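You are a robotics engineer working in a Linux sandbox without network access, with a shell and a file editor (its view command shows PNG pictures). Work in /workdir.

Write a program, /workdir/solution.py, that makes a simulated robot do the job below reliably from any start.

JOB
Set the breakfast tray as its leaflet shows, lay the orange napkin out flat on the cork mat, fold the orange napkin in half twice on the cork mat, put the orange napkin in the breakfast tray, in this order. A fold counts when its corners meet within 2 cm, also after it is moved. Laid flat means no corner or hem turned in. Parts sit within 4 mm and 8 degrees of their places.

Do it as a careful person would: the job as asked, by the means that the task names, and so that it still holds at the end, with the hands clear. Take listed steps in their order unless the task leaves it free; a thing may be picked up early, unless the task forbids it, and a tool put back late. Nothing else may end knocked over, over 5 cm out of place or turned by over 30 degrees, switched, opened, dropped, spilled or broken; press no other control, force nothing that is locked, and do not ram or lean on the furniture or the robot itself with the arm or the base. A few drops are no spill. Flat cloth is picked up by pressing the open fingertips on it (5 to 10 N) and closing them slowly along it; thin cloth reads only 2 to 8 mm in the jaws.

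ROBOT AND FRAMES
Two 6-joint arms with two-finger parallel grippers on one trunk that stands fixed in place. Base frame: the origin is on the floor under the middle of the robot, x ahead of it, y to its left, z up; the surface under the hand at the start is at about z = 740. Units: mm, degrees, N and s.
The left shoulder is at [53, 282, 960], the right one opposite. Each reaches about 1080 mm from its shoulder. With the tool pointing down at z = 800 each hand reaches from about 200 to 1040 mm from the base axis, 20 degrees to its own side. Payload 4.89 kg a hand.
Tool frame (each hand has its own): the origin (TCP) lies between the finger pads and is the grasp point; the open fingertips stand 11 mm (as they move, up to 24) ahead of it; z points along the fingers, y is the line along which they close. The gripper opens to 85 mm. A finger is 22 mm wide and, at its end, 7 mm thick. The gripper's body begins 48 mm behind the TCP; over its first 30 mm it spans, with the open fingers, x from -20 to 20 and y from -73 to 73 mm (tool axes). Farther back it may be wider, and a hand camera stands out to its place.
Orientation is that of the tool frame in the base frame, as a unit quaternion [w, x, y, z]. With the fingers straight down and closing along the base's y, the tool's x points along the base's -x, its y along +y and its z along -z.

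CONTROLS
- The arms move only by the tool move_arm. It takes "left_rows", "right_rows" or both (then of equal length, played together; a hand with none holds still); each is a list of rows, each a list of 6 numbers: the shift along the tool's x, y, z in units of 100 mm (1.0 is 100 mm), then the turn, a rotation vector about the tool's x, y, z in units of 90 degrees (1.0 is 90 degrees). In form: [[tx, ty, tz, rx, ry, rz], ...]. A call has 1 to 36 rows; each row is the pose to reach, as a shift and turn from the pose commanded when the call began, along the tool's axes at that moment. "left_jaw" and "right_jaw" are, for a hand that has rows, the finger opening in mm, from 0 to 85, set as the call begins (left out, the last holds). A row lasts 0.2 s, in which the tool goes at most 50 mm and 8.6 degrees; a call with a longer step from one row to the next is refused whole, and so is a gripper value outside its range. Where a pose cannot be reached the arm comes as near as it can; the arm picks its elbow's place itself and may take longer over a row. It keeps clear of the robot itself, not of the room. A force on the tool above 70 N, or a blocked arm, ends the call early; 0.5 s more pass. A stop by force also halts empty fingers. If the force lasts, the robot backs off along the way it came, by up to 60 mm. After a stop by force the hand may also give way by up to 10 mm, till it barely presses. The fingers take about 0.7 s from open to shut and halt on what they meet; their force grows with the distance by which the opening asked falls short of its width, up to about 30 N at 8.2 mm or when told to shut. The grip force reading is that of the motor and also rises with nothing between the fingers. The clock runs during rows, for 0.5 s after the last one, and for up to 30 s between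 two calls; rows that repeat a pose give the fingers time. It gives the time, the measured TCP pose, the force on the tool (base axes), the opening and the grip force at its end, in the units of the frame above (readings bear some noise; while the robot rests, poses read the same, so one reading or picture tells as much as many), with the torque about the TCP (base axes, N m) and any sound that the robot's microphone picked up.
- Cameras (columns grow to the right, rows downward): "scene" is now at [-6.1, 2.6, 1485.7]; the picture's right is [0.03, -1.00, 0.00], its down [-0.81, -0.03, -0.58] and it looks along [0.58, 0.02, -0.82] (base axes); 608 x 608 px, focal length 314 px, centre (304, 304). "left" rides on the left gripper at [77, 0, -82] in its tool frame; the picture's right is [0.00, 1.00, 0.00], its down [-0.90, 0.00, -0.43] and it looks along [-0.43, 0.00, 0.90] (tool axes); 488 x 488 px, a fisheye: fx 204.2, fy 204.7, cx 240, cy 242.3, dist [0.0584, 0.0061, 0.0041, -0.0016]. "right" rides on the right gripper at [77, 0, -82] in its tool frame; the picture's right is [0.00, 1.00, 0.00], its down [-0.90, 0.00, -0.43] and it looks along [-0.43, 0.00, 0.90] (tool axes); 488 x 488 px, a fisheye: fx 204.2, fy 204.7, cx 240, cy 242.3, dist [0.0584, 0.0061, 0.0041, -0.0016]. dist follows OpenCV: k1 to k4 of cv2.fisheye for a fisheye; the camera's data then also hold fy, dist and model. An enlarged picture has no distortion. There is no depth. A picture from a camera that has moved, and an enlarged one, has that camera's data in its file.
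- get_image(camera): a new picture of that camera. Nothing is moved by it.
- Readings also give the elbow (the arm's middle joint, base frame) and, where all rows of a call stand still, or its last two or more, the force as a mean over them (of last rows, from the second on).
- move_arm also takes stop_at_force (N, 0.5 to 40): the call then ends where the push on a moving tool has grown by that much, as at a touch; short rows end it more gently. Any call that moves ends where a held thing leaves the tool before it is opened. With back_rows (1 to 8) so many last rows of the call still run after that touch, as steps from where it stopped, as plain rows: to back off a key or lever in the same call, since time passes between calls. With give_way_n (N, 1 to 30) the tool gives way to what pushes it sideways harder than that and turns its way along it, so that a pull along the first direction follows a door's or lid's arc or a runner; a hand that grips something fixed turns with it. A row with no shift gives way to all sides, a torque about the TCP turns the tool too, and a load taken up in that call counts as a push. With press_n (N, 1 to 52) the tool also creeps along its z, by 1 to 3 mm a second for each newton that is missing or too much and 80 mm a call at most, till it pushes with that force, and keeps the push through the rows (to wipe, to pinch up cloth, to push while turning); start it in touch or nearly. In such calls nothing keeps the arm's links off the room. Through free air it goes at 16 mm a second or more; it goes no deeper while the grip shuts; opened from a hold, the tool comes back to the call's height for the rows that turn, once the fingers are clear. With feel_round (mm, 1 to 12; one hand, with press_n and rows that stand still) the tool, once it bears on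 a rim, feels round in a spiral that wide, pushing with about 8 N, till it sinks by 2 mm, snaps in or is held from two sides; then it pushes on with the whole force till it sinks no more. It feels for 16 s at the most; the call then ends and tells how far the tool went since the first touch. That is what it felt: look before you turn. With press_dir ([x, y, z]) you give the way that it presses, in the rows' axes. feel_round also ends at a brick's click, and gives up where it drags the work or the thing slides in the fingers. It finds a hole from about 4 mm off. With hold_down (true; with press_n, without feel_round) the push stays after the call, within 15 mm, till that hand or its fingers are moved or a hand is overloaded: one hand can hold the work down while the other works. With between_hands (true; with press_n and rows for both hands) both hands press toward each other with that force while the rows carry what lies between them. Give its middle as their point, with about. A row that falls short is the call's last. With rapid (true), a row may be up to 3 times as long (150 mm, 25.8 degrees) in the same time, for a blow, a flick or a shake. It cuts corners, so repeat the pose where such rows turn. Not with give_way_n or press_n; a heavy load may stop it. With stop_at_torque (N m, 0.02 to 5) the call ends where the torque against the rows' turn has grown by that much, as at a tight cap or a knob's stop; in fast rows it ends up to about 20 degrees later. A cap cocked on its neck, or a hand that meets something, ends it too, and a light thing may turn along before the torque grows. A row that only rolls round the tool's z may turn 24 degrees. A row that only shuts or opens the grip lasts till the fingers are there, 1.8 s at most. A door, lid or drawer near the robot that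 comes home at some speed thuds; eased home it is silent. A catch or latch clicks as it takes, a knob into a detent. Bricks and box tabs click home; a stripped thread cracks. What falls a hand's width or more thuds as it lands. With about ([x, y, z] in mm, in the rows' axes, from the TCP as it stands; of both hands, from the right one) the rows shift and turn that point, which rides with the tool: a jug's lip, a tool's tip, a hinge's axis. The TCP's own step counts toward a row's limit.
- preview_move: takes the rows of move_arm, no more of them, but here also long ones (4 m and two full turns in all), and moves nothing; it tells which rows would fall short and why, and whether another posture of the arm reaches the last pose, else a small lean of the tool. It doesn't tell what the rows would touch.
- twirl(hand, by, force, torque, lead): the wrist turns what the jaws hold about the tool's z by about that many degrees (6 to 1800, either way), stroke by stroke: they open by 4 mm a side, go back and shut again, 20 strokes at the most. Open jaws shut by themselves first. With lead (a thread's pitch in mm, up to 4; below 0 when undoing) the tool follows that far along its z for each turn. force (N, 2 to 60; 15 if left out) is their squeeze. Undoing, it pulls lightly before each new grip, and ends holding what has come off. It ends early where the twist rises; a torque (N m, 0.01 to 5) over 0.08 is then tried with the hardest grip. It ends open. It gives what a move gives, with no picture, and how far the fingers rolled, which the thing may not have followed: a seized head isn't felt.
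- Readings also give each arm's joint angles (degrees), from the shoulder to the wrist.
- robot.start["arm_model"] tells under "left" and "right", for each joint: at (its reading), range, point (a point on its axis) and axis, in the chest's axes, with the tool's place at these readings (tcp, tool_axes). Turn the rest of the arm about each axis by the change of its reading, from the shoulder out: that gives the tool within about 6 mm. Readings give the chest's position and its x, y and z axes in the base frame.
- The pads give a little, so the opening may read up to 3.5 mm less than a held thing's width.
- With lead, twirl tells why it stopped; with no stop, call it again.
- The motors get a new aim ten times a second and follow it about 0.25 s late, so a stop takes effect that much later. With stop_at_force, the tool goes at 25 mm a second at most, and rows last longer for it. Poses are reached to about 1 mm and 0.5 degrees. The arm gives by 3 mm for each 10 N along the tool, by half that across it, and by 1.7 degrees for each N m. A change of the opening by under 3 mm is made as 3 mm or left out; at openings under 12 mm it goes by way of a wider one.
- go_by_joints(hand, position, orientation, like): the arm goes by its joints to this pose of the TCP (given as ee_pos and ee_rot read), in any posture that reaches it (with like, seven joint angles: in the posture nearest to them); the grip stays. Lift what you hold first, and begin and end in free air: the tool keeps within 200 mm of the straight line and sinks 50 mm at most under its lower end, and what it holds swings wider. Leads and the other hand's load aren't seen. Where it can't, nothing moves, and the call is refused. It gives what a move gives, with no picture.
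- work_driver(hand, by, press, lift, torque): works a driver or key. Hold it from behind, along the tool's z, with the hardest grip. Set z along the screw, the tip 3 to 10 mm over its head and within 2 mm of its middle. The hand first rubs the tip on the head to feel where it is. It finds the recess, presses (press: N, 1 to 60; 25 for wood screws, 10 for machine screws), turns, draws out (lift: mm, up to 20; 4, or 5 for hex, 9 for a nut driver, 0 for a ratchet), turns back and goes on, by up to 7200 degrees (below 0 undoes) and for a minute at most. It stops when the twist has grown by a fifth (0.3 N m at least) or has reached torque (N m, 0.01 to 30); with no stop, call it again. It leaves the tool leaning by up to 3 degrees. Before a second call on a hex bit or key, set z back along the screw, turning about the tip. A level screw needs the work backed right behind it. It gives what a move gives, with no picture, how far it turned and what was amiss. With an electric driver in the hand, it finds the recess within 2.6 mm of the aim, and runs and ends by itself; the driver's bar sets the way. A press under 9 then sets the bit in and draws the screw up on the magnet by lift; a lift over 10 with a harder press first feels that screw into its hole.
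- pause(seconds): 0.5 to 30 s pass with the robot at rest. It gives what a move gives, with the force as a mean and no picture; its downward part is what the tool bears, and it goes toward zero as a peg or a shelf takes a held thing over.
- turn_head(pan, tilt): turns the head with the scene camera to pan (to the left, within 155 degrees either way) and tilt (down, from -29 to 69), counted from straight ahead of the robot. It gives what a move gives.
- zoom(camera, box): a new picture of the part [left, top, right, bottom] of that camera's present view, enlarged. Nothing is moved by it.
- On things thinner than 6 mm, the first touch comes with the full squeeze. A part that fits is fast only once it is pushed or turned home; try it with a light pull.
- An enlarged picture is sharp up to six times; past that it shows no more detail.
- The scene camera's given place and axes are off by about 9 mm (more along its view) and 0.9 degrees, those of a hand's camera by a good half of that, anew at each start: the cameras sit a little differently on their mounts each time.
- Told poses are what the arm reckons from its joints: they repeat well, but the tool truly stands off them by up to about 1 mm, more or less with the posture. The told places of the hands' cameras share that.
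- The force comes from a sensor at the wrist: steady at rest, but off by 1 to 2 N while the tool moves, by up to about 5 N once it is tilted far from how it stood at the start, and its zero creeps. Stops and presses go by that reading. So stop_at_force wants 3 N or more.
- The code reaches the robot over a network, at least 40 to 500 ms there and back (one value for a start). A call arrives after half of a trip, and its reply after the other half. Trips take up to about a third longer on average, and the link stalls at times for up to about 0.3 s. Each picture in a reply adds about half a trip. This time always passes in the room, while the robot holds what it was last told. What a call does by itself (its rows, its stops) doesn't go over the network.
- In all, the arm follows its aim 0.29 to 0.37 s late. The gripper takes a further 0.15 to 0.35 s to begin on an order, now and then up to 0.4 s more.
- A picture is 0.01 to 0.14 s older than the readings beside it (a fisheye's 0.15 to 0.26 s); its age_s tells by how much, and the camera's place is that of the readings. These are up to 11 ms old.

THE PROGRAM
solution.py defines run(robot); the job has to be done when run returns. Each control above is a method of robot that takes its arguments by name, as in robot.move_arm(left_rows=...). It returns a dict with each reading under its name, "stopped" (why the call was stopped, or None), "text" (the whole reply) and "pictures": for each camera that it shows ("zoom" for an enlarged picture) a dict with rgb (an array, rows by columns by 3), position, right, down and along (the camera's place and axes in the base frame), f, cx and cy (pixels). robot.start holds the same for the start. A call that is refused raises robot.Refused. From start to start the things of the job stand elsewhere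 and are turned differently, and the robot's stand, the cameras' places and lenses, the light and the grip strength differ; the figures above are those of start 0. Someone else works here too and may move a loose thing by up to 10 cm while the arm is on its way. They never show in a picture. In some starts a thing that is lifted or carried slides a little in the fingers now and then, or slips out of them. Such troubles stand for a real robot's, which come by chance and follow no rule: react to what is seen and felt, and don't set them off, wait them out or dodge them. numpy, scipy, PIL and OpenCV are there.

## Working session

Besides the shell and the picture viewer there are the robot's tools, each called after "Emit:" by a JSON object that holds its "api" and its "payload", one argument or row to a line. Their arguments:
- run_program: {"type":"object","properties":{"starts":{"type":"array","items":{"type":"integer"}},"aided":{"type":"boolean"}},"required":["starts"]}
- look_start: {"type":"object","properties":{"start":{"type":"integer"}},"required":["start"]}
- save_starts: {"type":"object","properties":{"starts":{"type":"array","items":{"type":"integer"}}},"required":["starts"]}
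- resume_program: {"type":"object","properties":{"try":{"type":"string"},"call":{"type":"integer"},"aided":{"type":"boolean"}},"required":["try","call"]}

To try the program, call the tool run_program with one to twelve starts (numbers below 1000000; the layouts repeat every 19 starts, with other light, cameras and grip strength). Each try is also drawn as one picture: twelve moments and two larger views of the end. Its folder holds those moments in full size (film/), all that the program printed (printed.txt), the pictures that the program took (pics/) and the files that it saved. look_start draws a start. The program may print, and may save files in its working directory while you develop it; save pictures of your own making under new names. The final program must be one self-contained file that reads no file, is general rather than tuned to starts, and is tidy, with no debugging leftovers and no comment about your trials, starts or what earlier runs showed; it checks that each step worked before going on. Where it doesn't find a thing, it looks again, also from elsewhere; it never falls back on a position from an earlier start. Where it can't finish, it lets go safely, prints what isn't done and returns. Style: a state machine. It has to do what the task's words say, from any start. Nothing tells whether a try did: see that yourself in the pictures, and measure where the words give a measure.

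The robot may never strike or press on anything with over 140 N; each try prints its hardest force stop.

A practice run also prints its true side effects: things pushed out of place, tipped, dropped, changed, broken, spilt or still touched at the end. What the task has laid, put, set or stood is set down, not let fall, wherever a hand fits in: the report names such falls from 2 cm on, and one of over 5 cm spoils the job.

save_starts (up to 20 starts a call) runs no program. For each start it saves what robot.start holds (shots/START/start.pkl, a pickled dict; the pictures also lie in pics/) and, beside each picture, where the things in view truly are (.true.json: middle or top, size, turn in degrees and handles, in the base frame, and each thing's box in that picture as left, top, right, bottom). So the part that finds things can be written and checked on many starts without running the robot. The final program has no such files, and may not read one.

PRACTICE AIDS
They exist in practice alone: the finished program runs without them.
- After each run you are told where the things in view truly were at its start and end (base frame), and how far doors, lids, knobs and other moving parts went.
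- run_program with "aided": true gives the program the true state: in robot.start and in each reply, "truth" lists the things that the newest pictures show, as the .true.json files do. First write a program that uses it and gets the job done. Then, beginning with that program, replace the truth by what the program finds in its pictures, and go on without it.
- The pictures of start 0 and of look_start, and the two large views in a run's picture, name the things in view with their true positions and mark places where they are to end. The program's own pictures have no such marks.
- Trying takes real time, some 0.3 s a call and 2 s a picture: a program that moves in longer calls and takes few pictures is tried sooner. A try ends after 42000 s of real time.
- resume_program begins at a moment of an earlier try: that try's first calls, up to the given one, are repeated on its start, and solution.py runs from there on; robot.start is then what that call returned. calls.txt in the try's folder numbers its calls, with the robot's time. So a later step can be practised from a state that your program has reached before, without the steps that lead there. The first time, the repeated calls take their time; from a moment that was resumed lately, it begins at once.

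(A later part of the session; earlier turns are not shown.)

```bash
cd /workdir && cat dev/p6_tray.py
```

```text
# ----------------------------------------------------------- state machine

STEPS = ("set the tray", "lay the napkin out flat", "fold the napkin twice", "put the napkin in the tray")
PARK_Z = 1120.0
HOVER_Z = 880.0
# Where in the tray a fallen part is laid, which way its foot then points, and where it is stood up.
LYING_SPOT, LYING_WAY, STANDING_SPOT = (-35.0, 10.0), -75.0, (-35.0, 90.0)


class Stuck(Exception):
    """The job cannot be finished."""


class Survey:
    """States that find the mat and the tray. Each state is a method that returns the next one."""

    def __init__(self, body):
        self.body = body
        self.facing = bearing(sum(body.pose(hand).p for hand in SIDE))
        self.mat = self.tray = None
        self.attempts = Counter()
        self.steps_done = 0

    def attempt(self, what, limit):
        """Counts one more go at something, and tells how many came before."""
        if self.attempts[what] >= limit:
            raise Stuck("could not " + what)
        self.attempts[what] += 1
        return self.attempts[what] - 1

    def surface(self, point):
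        tops = (rack_of(self.tray), TRAY_FLOOR_Z + RACK_DEPTH), (self.tray, TRAY_FLOOR_Z), (self.mat, MAT_Z)
        return at_height(point, next((z for slab, z in tops if slab.outside_by(point) < 0), TABLE_Z))

    def parking(self, hand):
        angle = self.facing + 22 * SIDE[hand]
        return Pose(at_height(shoulder(hand) + 430 * heading(angle), PARK_Z), tool_down(angle + 18 * SIDE[hand]))

    def survey(self, hand, over, yaw):
        """The wide view of one hand from above a place, with the other hand out of the way."""
        goals = {hand: camera_over(hand, over, yaw), OTHER[hand]: self.parking(OTHER[hand])}
        self.body.travel(goals, over[2], jaws=85, settle=1)
        return self.body.look(hand)

    def find_mat(self):
        tries = self.attempt("find the cork mat", 6)
        distance, turn = ((580, 16), (440, 20), (700, 12), (560, 40), (560, -10), (560, 60))[tries]
        over = at_height(distance * heading(self.facing + turn), 1080)
        self.mat = (find_slab(self.survey("left", over, self.facing), MAT_SIZE, over, self.facing)
                    or find_slab(self.body.look("scene"), MAT_SIZE, over, self.facing))
        if self.mat is None:
            return self.find_mat
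        self.facing = bearing(self.mat.point(0, -150))
        return self.find_tray

    def find_tray(self):
        tries = self.attempt("find the tray", 8)
        over = self.mat.point(-30, (-350, -500, -200, 0)[tries % 4], 1050)
        self.tray = find_slab(self.survey("right", over, self.mat.yaw), TRAY_SIZE, over, self.mat.yaw)
        return self.calibrate_cameras if self.tray else self.find_tray

    def calibrate_cameras(self):
        """Finds how the cameras sit on their mounts, from the tray's and the mat's edges."""
        body, mat = self.body, self.mat
        pictures = [("right", body.zoom("right", circle(self.tray.centre, 235)).picture)]
        body.travel({"left": camera_over("left", mat.point(-60, 100, 1060), mat.yaw)}, 1060, jaws=85, settle=2)
        pictures.append(("left", body.zoom("left", Slab((420, 420, 0), *mat.place).vertices()).picture))
        for turn, z in ((-75, 910), (0, 870), (85, 910)):
            spots = {hand: mat.point(-160, 160 * side) for hand, side in SIDE.items()}
            body.travel({hand: camera_over(hand, at_height(spots[hand], z), mat.yaw + turn) for hand in SIDE},
                        z, jaws=85, settle=2)
            pictures += [(hand, body.zoom(hand, circle(spots[hand], 110)).picture) for hand in SIDE]
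        errors, self.mat, self.tray, seen = calibrate(pictures, mat, self.tray)
        body.errors.update(errors)
        return self.choose_part if seen > 0.6 else self.find_mat


class TraySetting(Survey):
    """States that stand the parts in the tray's rack, with the right hand."""

    def __init__(self, body):
        super().__init__(body)
        self.waiting = list(PARTS)
        self.things, self.suspects = [], []
        self.target = self.width = self.source = self.grip = self.fallen = None

    @property
    def part(self):
        return self.waiting[0]

    def loose(self, kind):
        return [thing.foot for thing in self.things if thing.kind == kind]

    def note(self, seen):
        """Updates where the things stand that are not in the rack yet."""
        seats = [seat_of(part, self.tray) for part in PARTS if part not in self.waiting]
        for thing in seen:
            if all(norm(level(thing.foot - seat)) > 20 for seat in seats):
                self.forget(thing.foot)
                if thing.kind != "pot":
                    self.things = [old for old in self.things if old.kind != thing.kind]
                self.things.append(thing)

    def forget(self, place):
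        self.things = [thing for thing in self.things if norm(level(thing.foot - place)) > 22]

    def missing(self):
        wanted = Counter(part.kind for part in self.waiting)
        return [kind for kind in wanted if len(self.loose(kind)) != wanted[kind]]

    def choose_part(self):
        if not self.waiting:
            return self.find_napkin
        if self.part.kind in self.missing():
            return self.look_at_suspect if self.suspects else self.search_parts
        feet, self.suspects = self.loose(self.part.kind), []
        self.target = feet[0]
        return self.tell_salt if len(feet) > 1 else self.pick_part

    def search_parts(self):
        """Looks over the tray's surroundings, tile by tile, till everything still needed is found."""
        tries = self.attempt("find the " + self.part.name, 9)
        ahead, left, z = ((-70, 0, 1020), (-150, -80, 980), (-120, 150, 980))[tries % 3]
        self.body.travel({"right": camera_over("right", self.tray.point(ahead, left, z), self.tray.yaw)},
                         HOVER_Z, jaws=85, settle=2)
        self.things, tiles = [], []
        for tile in ((-180, 130), (-180, -40), (-180, -210), (-30, -240), (-150, 280), (-30, -70), (-30, 100),
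                     (0, 270), (120, -240)):
            centre = self.tray.point(*tile)
            tiles.append((self.body.zoom("right", circle(centre + 40 * UP, 115)), centre))
            self.note(find_things(*tiles[-1], 150))
            if not self.missing():
                break
        if self.part.kind in self.missing():
            self.suspects = self.likely_places(tiles)
        return self.choose_part

    def tell_salt(self):
        """Looks at both pots from the side; the paler one holds the salt."""
        self.attempt("tell the salt from the pepper", 8)
        shades = []
        for foot in self.loose("pot"):
            others = [thing.foot for thing in self.things if thing.foot is not foot]

            def free_view(turn):
                line = foot + np.outer((30, 50, 70), heading(self.tray.yaw + turn))
                return min(45, *(norm((line - other)[:, :2]).min() for other in others))

            side = max((-60, 60, -90, 90, -30, 30), key=free_view)
            eye = at_height(foot + 190 * heading(self.tray.yaw + side), HOVER_Z)
            self.body.travel({"right": camera_over("right", eye, self.tray.yaw - 45 * np.sign(side))},
                             HOVER_Z, jaws=85, settle=1)
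            shades.append(paleness(self.body.zoom("right", circle(foot + 25 * UP, 60)), foot))
        self.target = self.loose("pot")[int(np.argmax(shades))]
        return self.pick_part if max(shades) > 1.5 * min(shades) else self.search_parts

    def sight(self, pose, jaws):
        """Goes to the pose and gives (view, the target's mark as seen), or None if it has gone."""
        self.body.travel({"right": pose}, pose.p[2], jaws=jaws, settle=2)
        view = self.body.zoom("right", circle(self.target + 40 * UP, 75))
        seen = find_things(view, self.target, 110)
        foot = nearest(seen, self.part.kind, self.target, 18)
        self.forget(self.target)
        self.note(seen)
        self.suspects = [self.target] if foot is None else []
        return None if foot is None else (view, foot + SHAPES[self.part.kind].mark * UP)

    def standing(self):
        return self.things + [Thing(part.kind, seat_of(part, self.tray)) for part in PARTS
                              if part not in self.waiting and part.hole != self.part.hole]

    def others(self):
        """The things that the part in work has to keep clear of."""
        return [thing for thing in self.standing() if norm(level(thing.foot - self.target)) > 22]

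    def grip_pose(self, foot, yaw, tilt):
        turn = tool_down(yaw, tilt)
        pads = foot + (self.part.tips + 12) * UP
        return Pose(pads - (tip_length(2 * SHAPES[self.part.kind].radius) - 12) * turn[:, 2], turn)

    def held_at(self, foot):
        """The pose that has the held part upright, with its foot at this place."""
        return Pose(foot + self.grip.p, self.grip.R)

    def choose_grip(self, opening):
        """The heading and tilt at which the hand reaches the target with most room for its fingers."""
        def merit(grip):
            yaw, tilt = grip
            return (min(finger_room(self.target, yaw, opening, self.others(), self.tray), 12)
                    + 100 * all(reaches("right", self.grip_pose(self.target + z * UP, *grip)) for z in (0, 72))
                    - 0.01 * abs(yaw - self.tray.yaw) + 0.1 * tilt)

        return max(itertools.product(self.tray.yaw + np.arange(-90, 91, 10), range(0, -29, -4)), key=merit)

    def lower(self, pose, speed):
        """Feels its way down to the pose; tells whether it got there."""
        return any(self.body.move({"right": [pose]}, speed, stop_at_force=5)
                   and self.body.pose("right").p[2] < pose.p[2] + 3 for _ in range(2))

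    def pick_part(self):
        tries = self.attempt("pick up the " + self.part.name, 12)
        body, shape = self.body, SHAPES[self.part.kind]
        opening = 2 * shape.radius + 14
        first = self.sight(camera_over("right", at_height(self.target, HOVER_Z), self.tray.yaw), 85)
        if first is None:
            return self.choose_part
        self.target = first[1] - shape.mark * UP
        if tries >= 2 and rack_of(self.tray).outside_by(self.target) < shape.radius + 10:
            self.fallen = Fallen(1.0, self.surface(self.target) + shape.radius * UP, self.tray.yaw)
            return self.lay_out
        yaw, tilt = self.choose_grip(opening)
        second = self.sight(self.grip_pose(self.target + 72 * UP, yaw, tilt), opening)
        if second is None:
            return self.choose_part
        foot = triangulate([first, second]) - shape.mark * UP
        if not -4 < foot[2] - TABLE_Z < 32 or norm(level(foot - self.target)) > 6:
            return self.choose_part
        self.source, self.grip = self.grip_pose(foot, yaw, tilt), self.grip_pose(np.zeros(3), self.tray.yaw, tilt)
        return self.carry_part if self.grasp() else self.start_over

    def clamp(self, width, leeway):
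        """Grips the part, an egg gently; notes the jaws' opening if they have found about this width."""
        jaws = width - (5 if self.part.kind == "egg" else 10)
        self.body.stay(["right"], jaws=jaws)
        if max(jaws + 1.5, width - leeway) < self.body.opening("right") < width + leeway:
            self.width = self.body.opening("right")

    def grasp(self):
        """Comes down on the part and grips it; tells whether it has got it."""
        if self.body.move({"right": [above(self.source, 40)]}) and self.lower(self.source, 20):
            self.clamp(2 * SHAPES[self.part.kind].radius, 3.5)
        if self.holding():
            self.forget(self.target)
        return self.holding()

    def holding(self):
        return self.width is not None and self.body.opening("right") > self.width - 2.5

    def let_go(self):
        self.body.stay(["right"], jaws=max(self.width or 0, 2 * SHAPES[self.part.kind].radius) + 14)
        self.width = None
        self.body.move({"right": [self.body.raised("right", HOVER_Z)]}, speed=120, settle=1)

    def start_over(self):
        """Puts a part that is still in the hand back where it stood, and looks anew."""
        if self.holding():
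            self.body.travel({"right": above(self.source, 25)}, HOVER_Z)
            self.lower(self.source, 12)
        self.let_go()
        return self.search_parts

    def convey(self, start, end):
        """Carries the part low over the rim, round the rack and the other things; tells whether it got there."""
        others, radius = self.others(), SHAPES[self.part.kind].radius

        def through(via):
            return np.vstack([np.linspace(a, b, int(norm(b - a) / 20) + 2) for a, b in ((start, via), (via, end))])

        def gap(via):
            return room(through(via), others) - radius

        def cost(via):
            over_rack = np.sum(rack_of(self.tray).outside_by(through(via)) < radius + 8)
            return np.hypot(norm(via - start), norm(via - end)) + 30 * (over_rack - min(gap(via), 15))

        via = min(Plan((start + end) / 2, 180, 30).points.reshape(-1, 3), key=cost)
        feet = through(via)
        from_rim = np.abs(self.tray.outside_by(feet) + 3) - radius
        feet[:, 2] = np.maximum(end[2], TABLE_Z + (np.interp(from_rim, (20, 45), (38, 21)) if gap(via) > 8 else 95))
        now = self.body.pose("right")
        way = [Pose(pose.p, between(now, pose, min(k / 12, 1)).R) for k, pose in enumerate(map(self.held_at, feet))]
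        return (self.body.move({"right": [self.body.raised("right", way[0].p[2])]}, 50) and self.holding()
                and self.body.move({"right": [*way[1:], self.held_at(end)]}, 150, settle=2) and self.holding())

    def carry_part(self):
        """Stops beside the rack for a fresh look at the tray, then brings the part over its place."""
        lookout = self.tray.point(70, -42, TABLE_Z + 21)
        if not self.convey(self.target, lookout):
            return self.start_over
        rack = np.array([self.tray.point(a, b, TRAY_RIM_Z) for a in (-130, 130) for b in (-180, 20)])
        tray, seen = refine_slab(self.body.zoom("right", rack), self.tray)
        if seen < 0.2:
            self.start_over()
            return self.find_tray
        self.tray = tray
        return self.seat_part if self.convey(lookout, seat_of(self.part, tray) + 30 * UP) else self.start_over

    def enters_hole(self, seat):
        """Steps the part down into the hole's mouth; tells whether it went in without meeting the rim."""
        body = self.body
        body.move({"right": [self.held_at(seat + (RACK_DEPTH + 4) * UP)]}, speed=40, settle=4)
        free = body.force("right")[2]
        for _ in range(5):
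            body.nudge({"right": -1.5 * UP})
            if body.force("right")[2] > free + 2.8:
                return False
        return True

    def seat_part(self):
        seat = seat_of(self.part, self.tray)
        for place in (seat, *circle(seat, 1.5, 6)[[0, 2, 4, 1, 3, 5]]):
            if self.part.kind == "egg" or self.enters_hole(place):
                self.lower(self.held_at(place), 10)
                if self.body.pose("right").p[2] < self.held_at(place).p[2] + (10 if self.part.kind == "egg" else 5.5):
                    self.let_go()
                    return self.check_part
            self.body.nudge({"right": 7 * UP})
        return self.start_over

    def check_part(self):
        seat = seat_of(self.part, self.tray)
        if not stands_at(self.body.zoom("right", circle(seat + 40 * UP, 45)), self.part.kind, seat):
            self.attempt("seat the " + self.part.name, 4)
            self.source = self.held_at(seat + 3 * UP)
            return self.seat_part if self.grasp() else self.start_over
        self.waiting.pop(0)
        return self.choose_part


class PartRighting(TraySetting):
    """States that stand a fallen part up again in the tray, from where it is picked up like any other."""

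    def __init__(self, body):
        super().__init__(body)
        self.top_view = None

    def plausible(self, fallen):
        """Whether a match may be the part; the longer the search, the less it need look like it."""
        match, middle, _ = fallen
        least = np.interp(self.attempts["find the " + self.part.name], (2, 7), (0.8, 0.6))
        return (match > least + 0.06 * (rack_of(self.tray).outside_by(middle) < 0)
                and self.mat.local(middle)[0] > TABLE_FRONT and room(middle[None], self.standing()) > 10)

    def likely_places(self, tiles):
        """The few places in the views [(view, middle)] that look most like the part lying on its side."""
        matches = (fallen for view, centre in tiles for fallen in find_fallen(view, self.part.kind, centre, 125))
        places = []
        for fallen in sorted(filter(self.plausible, matches), key=lambda fallen: -fallen.match):
            if all(norm(fallen.middle - place) > 28 for place in places):
                places.append(fallen.middle)
        return places[:4]

    def look_at_suspect(self):
        body, place = self.body, self.surface(self.suspects.pop(0))
        body.travel({"right": camera_over("right", at_height(place, HOVER_Z), self.tray.yaw)},
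                    HOVER_Z, jaws=85, settle=2)
        self.top_view = body.zoom("right", circle(place + 25 * UP, 65))
        self.note(find_things(self.top_view, place, 70))
        if self.part.kind not in self.missing():
            return self.check_egg if self.part.kind == "egg" else self.choose_part
        self.fallen = _, middle, way = find_fallen(self.top_view, self.part.kind, place, 25, 0.5)[0]
        if not self.plausible(self.fallen):
            return self.choose_part
        in_place = norm(self.tray.local(middle) - LYING_SPOT) < 35
        return self.stand_up if in_place and abs(wrap(way - self.tray.yaw - LYING_WAY)) < 25 else self.lay_out

    def astride(self, middle, yaw, tilt, width):
        """The pose that has the fingers on both sides of the part's middle."""
        turn = tool_down(yaw, tilt)
        return Pose(middle - (tip_length(width) - SHAPES[self.part.kind].radius / 2) * turn[:, 2], turn)

    def transfer(self, source, goal, width, lift):
        """Grips the part at one pose and sets it down at another; then it is to be looked at again."""
        body = self.body
        if body.travel({"right": above(source, 50)}, HOVER_Z, jaws=width + 12, settle=1):
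            self.lower(source, 20)
        if norm(body.pose("right").p - source.p) < 15:
            self.clamp(width, 9)
        if self.holding():
            body.travel({"right": above(goal, 20)}, source.p[2] + lift, speed=100)
        if self.holding():
            self.lower(body.shifted("right", (goal.p[2] - 4 - body.pose("right").p[2]) * UP), 10)
        self.forget(source.p)
        self.suspects = [body.fingertips("right")]
        self.let_go()
        return self.choose_part

    def lay_out(self):
        """Takes the part by its sides or by its ends, and lays it in the open, ready to be stood up."""
        tries = self.attempt("lay out the fallen " + self.part.name, 8)
        shape, (_, middle, way) = SHAPES[self.part.kind], self.fallen
        spot = self.tray.point(*LYING_SPOT, TRAY_FLOOR_Z + shape.radius)

        def plan(turn):
            width = shape.height if turn % 180 else 2 * shape.radius
            return (self.astride(middle, way + turn, 0, width),
                    self.astride(spot, self.tray.yaw + LYING_WAY + turn, 0, width), width)

        def merit(turn):
            *poses, width = plan(turn)
            return (min(finger_room(middle, way + turn, width + 12, self.standing(), self.tray), 12)
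                    + 100 * all(reaches("right", pose) for pose in poses) + 3 * (turn % 180 == 90 * (tries % 2)))

        return self.transfer(*plan(max((0, 180, 90, 270), key=merit)), 75)

    def swing_upright(self, middle, way, pitch):
        """Grips the part with the fingers slanted toward its foot, and turns that foot down."""
        self.attempt("stand up the fallen " + self.part.name, 8)
        shape, tilt = SHAPES[self.part.kind], 30 + pitch / 2
        width, spot = 2 * shape.radius, self.tray.point(*STANDING_SPOT, TRAY_FLOOR_Z + shape.height / 2)
        return self.transfer(self.astride(middle, way, tilt, width),
                             self.astride(spot, self.tray.yaw + LYING_WAY, tilt - 90 - pitch, width), width, 40)

    def measure_egg(self, middle, way, pitch):
        """Looks at the egg from the side as well, since it rests at many angles."""
        eye = at_height(middle - 190 * heading(way + 90), HOVER_Z - 20)
        self.body.travel({"right": camera_over("right", eye, way + 90)}, HOVER_Z - 20, settle=2)
        return fit_egg([self.top_view, self.body.zoom("right", circle(middle, 45))], middle, way, pitch)

    def stand_up(self):
        lie = self.fallen.middle, self.fallen.way, SHAPES[self.part.kind].pitch
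        return self.swing_upright(*(self.measure_egg(*lie) if self.part.kind == "egg" else lie))

    def check_egg(self):
        middle = self.surface(self.loose("egg")[0]) + SHAPES["egg"].mark * UP
        middle, way, pitch = self.measure_egg(middle, self.tray.yaw + LYING_WAY, -90)
        return self.choose_part if pitch < -81 else self.swing_upright(middle, way, pitch)
```

```bash
cd /workdir && cat dev/p1_base.py dev/p5_body.py
```

```text
"""Sets the breakfast tray, then spreads, folds and serves the napkin.

Lengths are in mm, angles in degrees, and places in the robot's base frame.
"""
import itertools
from collections import Counter, namedtuple

import cv2
import numpy as np
from scipy.optimize import least_squares
from scipy.spatial.transform import Rotation

UP = np.array([0.0, 0.0, 1.0])
SIDE = {"left": 1, "right": -1}
OTHER = {"left": "right", "right": "left"}

TABLE_Z = 740.0
MAT_SIZE = (380.0, 380.0, 3.0)
TRAY_SIZE = (240.0, 330.0, 24.0)
MAT_Z = TABLE_Z + MAT_SIZE[2]
TRAY_FLOOR_Z = TABLE_Z + 6.0
TRAY_RIM_Z = TABLE_Z + TRAY_SIZE[2]
TABLE_FRONT = -225.0  # ahead of the mat's middle

Pose = namedtuple("Pose", "p R")
# tip: where the fingertips are; slant: how far the fingers point to the left of the heading `yaw`.
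Hold = namedtuple("Hold", "tip yaw slant", defaults=(0.0,))


# ---------------------------------------------------------------- geometry

def vec(*values):
    return np.array(values, float)


def norm(v):
    return np.linalg.norm(v, axis=-1)


def unit(v):
    return v / np.maximum(norm(v), 1e-9)[..., None]


def at_height(p, z):
    return vec(p[0], p[1], z)


def level(v):
    return at_height(v, 0.0)


def heading(angle):
    a = np.radians(angle)
    return np.stack([np.cos(a), np.sin(a), np.zeros_like(a)], -1)


def bearing(v):
    return np.degrees(np.arctan2(v[..., 1], v[..., 0]))


def wrap(angle, period=360.0):
    return (angle + period / 2) % period - period / 2


def spin(axis, angle):
    return Rotation.from_rotvec(unit(axis) * np.radians(angle)).as_matrix()


def tool_down(yaw, tilt=0.0):
    """Fingers down, or tilted toward the heading `yaw`; they close across it, with the camera behind."""
    return Rotation.from_euler("ZY", (yaw, 180.0 - tilt), degrees=True).as_matrix()


def circle(centre, radius, count=24):
    return centre + radius * heading(np.arange(count) * 360.0 / count)


class Slab:
    """A box that lies on the table; `ahead` and `left` are its own axes."""

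    def __init__(self, size, x, y, yaw):
        self.size, self.place, self.yaw = size, vec(x, y, yaw), yaw
        self.centre = vec(x, y, TABLE_Z)
        self.ahead, self.left = heading(yaw), heading(yaw + 90.0)

    def point(self, ahead, left, z=TABLE_Z):
        return at_height(self.centre + ahead * self.ahead + left * self.left, z)

    def local(self, points):
        return (points - self.centre) @ np.column_stack([self.ahead, self.left])

    def outside_by(self, points):
        return (np.abs(self.local(points)) - vec(*self.size[:2]) / 2).max(-1)

    def vertices(self):
        a, b, h = self.size
        return np.array([self.point(i * a / 2, j * b / 2, TABLE_Z + k * h)
                         for i in (-1, 1) for j in (-1, 1) for k in (0, 1)])


# ----------------------------------------------------------------- cameras

class View:
    """A picture with its camera; `error` (shift, turn) corrects the camera's told place."""

    def __init__(self, picture, error=(0.0,) * 6):
        self.picture, self.rgb = picture, picture["rgb"]
        told = np.column_stack([picture["right"], picture["down"], picture["along"]])
        self.position = picture["position"] + told @ error[:3]
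        self.axes = told @ Rotation.from_rotvec(np.radians(error[3:])).as_matrix()
        self.focal = vec(picture["f"], picture.get("fy", picture["f"]))
        self.middle = vec(picture["cx"], picture["cy"])
        self.dist = picture.get("dist")

    def _bent(self, angle):
        return angle * np.polyval(np.r_[self.dist[::-1], 1.0], angle ** 2)

    def project(self, points):
        q = (points - self.position) @ self.axes
        if self.dist is None:
            return self.middle + self.focal * q[..., :2] / np.maximum(q[..., 2:], 1.0)
        angle = np.arctan2(norm(q[..., :2]), q[..., 2])
        return self.middle + self.focal * unit(q[..., :2]) * self._bent(angle)[..., None]

    def slopes(self, pixels):
        q = (pixels - self.middle) / self.focal
        if self.dist is None:
            return q
        angles = np.linspace(0.0, 1.5, 300)
        return unit(q) * np.tan(np.interp(norm(q), self._bent(angles), angles))[..., None]

    def on_plane(self, pixels, z):
        rays = self.slopes(pixels) @ self.axes[:, :2].T + self.axes[:, 2]
        return self.position + rays * ((z - self.position[2]) / rays[..., 2:])

    def pixels_per_mm(self, z):
        """The scale, in the picture's middle, of things at this height."""
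        return self.focal[0] * self.axes[2, 2] / (z - self.position[2])

    def holds(self, pixels, margin=2):
        return np.all((pixels >= margin) & (pixels < len(self.rgb) - margin), -1)

    def shows(self, points, margin=2):
        return self.holds(self.project(points), margin)

    def sample(self, image, points):
        return sample(image, self.project(points))

    def zoom_box(self, points):
        """The square of this view whose enlargement frames the points most tightly."""
        size = len(self.rgb)
        wanted = self.slopes(np.clip(self.project(points), 1, size - 1))
        centres = np.arange(8, size, 6)
        x, y, half = (g.ravel() for g in np.meshgrid(centres, centres, np.arange(20, size // 2, 5)))
        fits = (np.minimum(x, y) >= half) & (np.maximum(x, y) + half <= size)
        boxes = np.column_stack([x - half, y - half, x + half, y + half])[fits]
        corners = self.slopes(boxes[:, [[0, 1], [2, 1], [0, 3], [2, 3]]])
        low, high = corners.min(1), corners.max(1)
        centre, span = (low + high) / 2, (high - low).max(1) / 2
        needed = np.maximum(wanted.max(0) - centre, centre - wanted.min(0)).max(1)
        return boxes[np.argmin(span + 20 * np.maximum(needed - span, 0))].tolist()


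def sample(image, pixels):
    grid = np.float32(pixels if pixels.ndim == 3 else pixels[None])
    values = cv2.remap(image, grid[..., 0], grid[..., 1], cv2.INTER_LINEAR)
    return values if pixels.ndim == 3 else values[0]


class Plan:
    """A square grid on a level plane, to look at a picture from straight above."""

    def __init__(self, centre, half, step=1.0):
        self.origin, self.step = centre - vec(half, half, 0), step
        cells = np.arange(int(2 * half / step) + 1)
        self.points = self.point(np.stack(np.meshgrid(cells, cells), -1))

    def point(self, cells):
        return self.origin + self.step * (np.asarray(cells, float) @ np.eye(2, 3))


# ------------------------------------------------------------------- robot

ROW_SECONDS = 0.2
ROW_TURN = 8.0
CALL_ROWS = 36
TRAVEL_SPEED = 230.0
JOINT_RANGE = vec((-165, 165), (-90, 107), (16, 152), (-60, 268), (25, 155), (-170, 170))


def shoulder(hand):
    return vec(60.0, 420.0 * SIDE[hand], 960.0)


def tip_length(opening):
    """How far the fingertips stand ahead of the TCP."""
    return np.sqrt(57.15 ** 2 - (opening / 2 - 5.8) ** 2) - 32.8


def wrist_of(hand, pose):
    """The heading of the arm's plane, the last link's direction, and the joint where that link begins."""
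    offset, knuckle, tool = 134.0, 100.0, 242.0
    wrist = pose.p - tool * pose.R[:, 2] - shoulder(hand)
    swing = bearing(wrist) + SIDE[hand] * np.degrees(np.arcsin(offset / max(norm(wrist[:2]), offset)))
    link = unit(np.cross(pose.R[:, 2], heading(swing + 90.0)))
    return swing, link, wrist - knuckle * link


def joint_angles(hand, pose):
    """The arm's angles for a pose with the elbow up, or None beyond its reach."""
    upper, fore = 425.0, 392.0
    x, z = pose.R[:, 0], pose.R[:, 2]
    swing, link, joint = wrist_of(hand, pose)
    out, hinge = heading(swing), heading(swing + 90.0)
    bend = ((joint @ out) ** 2 + joint[2] ** 2 - upper ** 2 - fore ** 2) / (2 * upper * fore)
    if abs(bend) > 1:
        return None
    elbow = np.arccos(bend)
    lift = np.arctan2(joint @ out, joint[2]) - np.arctan2(fore * np.sin(elbow), upper + fore * bend)
    pitch = lift + elbow + np.arctan2(link[2], link @ out)
    roll = SIDE[hand] * np.arctan2(np.cross(link, x) @ z, -link @ x)
    return np.r_[-SIDE[hand] * swing, np.degrees([lift, elbow, pitch, np.arccos(z @ hinge), roll])]


def reaches(hand, pose):
    angles = joint_angles(hand, pose)
    return angles is not None and bool(np.all((angles > JOINT_RANGE[:, 0]) & (angles < JOINT_RANGE[:, 1])))


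def clear_of_trunk(hand, pose):
    """Whether the wrist keeps off the robot's chest and shoulders, and its first joint off the waist."""
    wrist = level(pose.p - 242.0 * pose.R[:, 2])
    ahead, _, higher = np.maximum(shoulder(hand) + wrist_of(hand, pose)[2] - vec(161, 0, 800), 0)
    return (wrist[0] > 197 and all(norm(wrist - vec(53, 282 * side, 0)) > 225 for side in SIDE.values())
            and np.hypot(ahead, higher) > 66)


def within_reach(hand, pose):
    """The pose, shifted toward a comfortable distance from the shoulder as far as needed."""
    easy = at_height(shoulder(hand) + 550 * unit(level(pose.p - shoulder(hand))), pose.p[2])
    shifted = (Pose(pose.p + share * (easy - pose.p), pose.R) for share in np.linspace(0, 1, 60))
    return next((option for option in shifted if reaches(hand, option)), pose)


def strain(hand, tip):
    """How far a place for the fingertips lies outside the hand's easy reach."""
    arm = tip + 250 * UP - shoulder(hand)
    return max(0.0, norm(arm) - 860, 340 - norm(level(arm)))


def leaning(hand, hold, opening=0.0, level_tips=False):
    """The most upright pose that brings the fingertips to `hold`."""
    outward = bearing(hold.tip - shoulder(hand))
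    yaw = np.clip(hold.yaw, *(outward + 10 * SIDE[hand] + vec(-158, 158)))
    if level_tips:
        outward += wrap(yaw - outward, 180.0)
    wanted = spin(heading(yaw), hold.slant) @ tool_down(yaw)
    leans = range(0, 76, 2) if norm(level(hold.tip - shoulder(hand))) > 550 else sorted(range(-34, 76, 2), key=abs)
    turns = (spin(heading(outward - 90), lean) @ wanted for lean in leans)
    poses = [Pose(hold.tip - tip_length(opening) * R[:, 2], R) for R in turns]
    return next((pose for pose in poses if reaches(hand, pose)), None) or within_reach(hand, poses[21])


def above(pose, height):
    return Pose(pose.p + height * UP, pose.R)


def between(a, b, share):
    turn = Rotation.from_matrix(a.R.T @ b.R).as_rotvec()
    return Pose(a.p + share * (b.p - a.p), a.R @ Rotation.from_rotvec(share * turn).as_matrix())


def turn_between(a, b):
    return np.degrees(Rotation.from_matrix(a.R.T @ b.R).magnitude())


def yaw_of(pose):
    return bearing(pose.R[:, 1]) - 90.0


class Body:
    """The robot's arms and cameras, in base-frame poses."""

    def __init__(self, robot):
        self.robot, self.readings = robot, robot.start
        self.errors = {camera: np.zeros(6) for camera in ("scene", *SIDE)}
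        self.full_views, self.casts = {}, {}

    def pose(self, hand):
        w, x, y, z = self.readings[hand + "_ee_rot"]
        return Pose(vec(*self.readings[hand + "_ee_pos"]), Rotation.from_quat([x, y, z, w]).as_matrix())

    def opening(self, hand):
        return self.readings[hand + "_opening"]

    def force(self, hand):
        return vec(*self.readings[hand + "_ft_force"])

    def felt_slip(self):
        return "left the tool" in (self.readings["stopped"] or "")

    def fingertips(self, hand):
        pose = self.pose(hand)
        return pose.p + tip_length(self.opening(hand)) * pose.R[:, 2]

    def shifted(self, hand, shift):
        pose = self.pose(hand)
        return Pose(pose.p + shift, pose.R)

    def raised(self, hand, z):
        return within_reach(hand, self.shifted(hand, max(z - self.pose(hand).p[2], 0) * UP))

    def _call(self, rows, jaws, **options):
        for hand in rows:
            options[hand + "_rows"] = np.asarray(rows[hand]).tolist()
            if jaws is not None:
                options[hand + "_jaw"] = float(jaws)
        self.readings = self.robot.move_arm(**options)
        return self.readings["stopped"] is None

    def nudge(self, shifts, rows=1, jaws=None, **options):
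        """Shifts hands by {hand: vector} from where they were last told to be."""
        ends = {hand: np.r_[shift @ self.pose(hand).R / 100, 0, 0, 0] for hand, shift in shifts.items()}
        return self._call({hand: np.linspace(0, end, rows + 1)[1:] for hand, end in ends.items()}, jaws, **options)

    def stay(self, hands, rows=1, jaws=None, **options):
        return self.nudge(dict.fromkeys(hands, np.zeros(3)), rows, jaws, **options)

    def move(self, paths, speed=TRAVEL_SPEED, jaws=None, settle=0, **options):
        """Takes hands through {hand: [poses]} in step with each other; tells whether they arrived."""
        steps = [{hand: self.pose(hand) for hand in paths}]
        for k in range(max(map(len, paths.values()))):
            legs = {hand: (steps[-1][hand], path[min(k, len(path) - 1)]) for hand, path in paths.items()}
            count = max(max(norm(b.p - a.p) / (speed * ROW_SECONDS), turn_between(a, b) / ROW_TURN)
                        for a, b in legs.values())
            steps += [{hand: between(*leg, share) for hand, leg in legs.items()}
                      for share in np.linspace(0, 1, int(count) + 2)[1:]]
        steps = steps[1:] + steps[-1:] * settle
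        while steps:
            rows = {hand: self._rows(hand, [step[hand] for step in steps[:CALL_ROWS]]) for hand in paths}
            count = min(map(len, rows.values()))
            if not self._call({hand: rows[hand][:count] for hand in paths}, jaws, **options):
                return False
            if any(norm(self.pose(hand).p - aim.p) > 12 for hand, aim in steps[count - 1].items()):
                return False
            steps, jaws = steps[count - 1:] if count < len(steps) else [], None
        return True

    def _rows(self, hand, poses):
        """The poses as rows, up to where their turn nears half a revolution."""
        now = self.pose(hand)
        rows = (np.r_[(pose.p - now.p) @ now.R / 100, Rotation.from_matrix(now.R.T @ pose.R).as_rotvec() * 2 / np.pi]
                for pose in poses)
        return list(itertools.takewhile(lambda row: norm(row[3:]) < 1.9, rows))

    def route(self, hand, goal, height):
        """A way to `goal` that stays above `height` and turns the wrist through its middle."""
        start = self.raised(hand, height)
        over = within_reach(hand, Pose(at_height(goal.p, max(height, goal.p[2])), goal.R))
        middle = (start.p + over.p) / 2
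        outward = bearing(middle - shoulder(hand)) + 12 * SIDE[hand]
        yaws = [wrap(yaw_of(pose) - outward) for pose in (start, over)]
        halfway = (Pose(middle, tool_down(outward + np.mean(yaws))) if abs(yaws[0] - yaws[1]) > 150
                   else between(start, over, 0.5))
        return [start, within_reach(hand, halfway), over, goal]

    def travel(self, goals, height, **options):
        return self.move({hand: self.route(hand, goal, height) for hand, goal in goals.items()}, **options)

    def _view(self, camera, picture):
        return View({**picture, "rgb": picture["rgb"] / self.casts[camera]}, self.errors[camera])

    def look(self, camera):
        picture = self.robot.get_image(camera=camera)["pictures"][camera]
        self.full_views[camera] = picture, self.pose(camera) if camera in SIDE else None
        self.casts[camera] = colour_cast(cv2.blur(picture["rgb"], (3, 3)), (0.3, 0.22, 0.22))
        return self._view(camera, picture)

    def zoom(self, camera, points):
        """An enlarged view that frames the points."""
        if camera not in self.full_views:
            self.look(camera)
        picture, then = self.full_views[camera]
        if then is not None:
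            now = self.pose(camera)
            points = then.p + (points - now.p) @ now.R @ then.R.T
        box = View(picture, self.errors[camera]).zoom_box(points)
        return self._view(camera, self.robot.zoom(camera=camera, box=box)["pictures"]["zoom"])


def camera_over(hand, point, yaw):
    """The pose, at the point's height, that puts the hand's camera straight above the point."""
    return within_reach(hand, Pose(point + 77.0 * heading(yaw), tool_down(yaw)))
```

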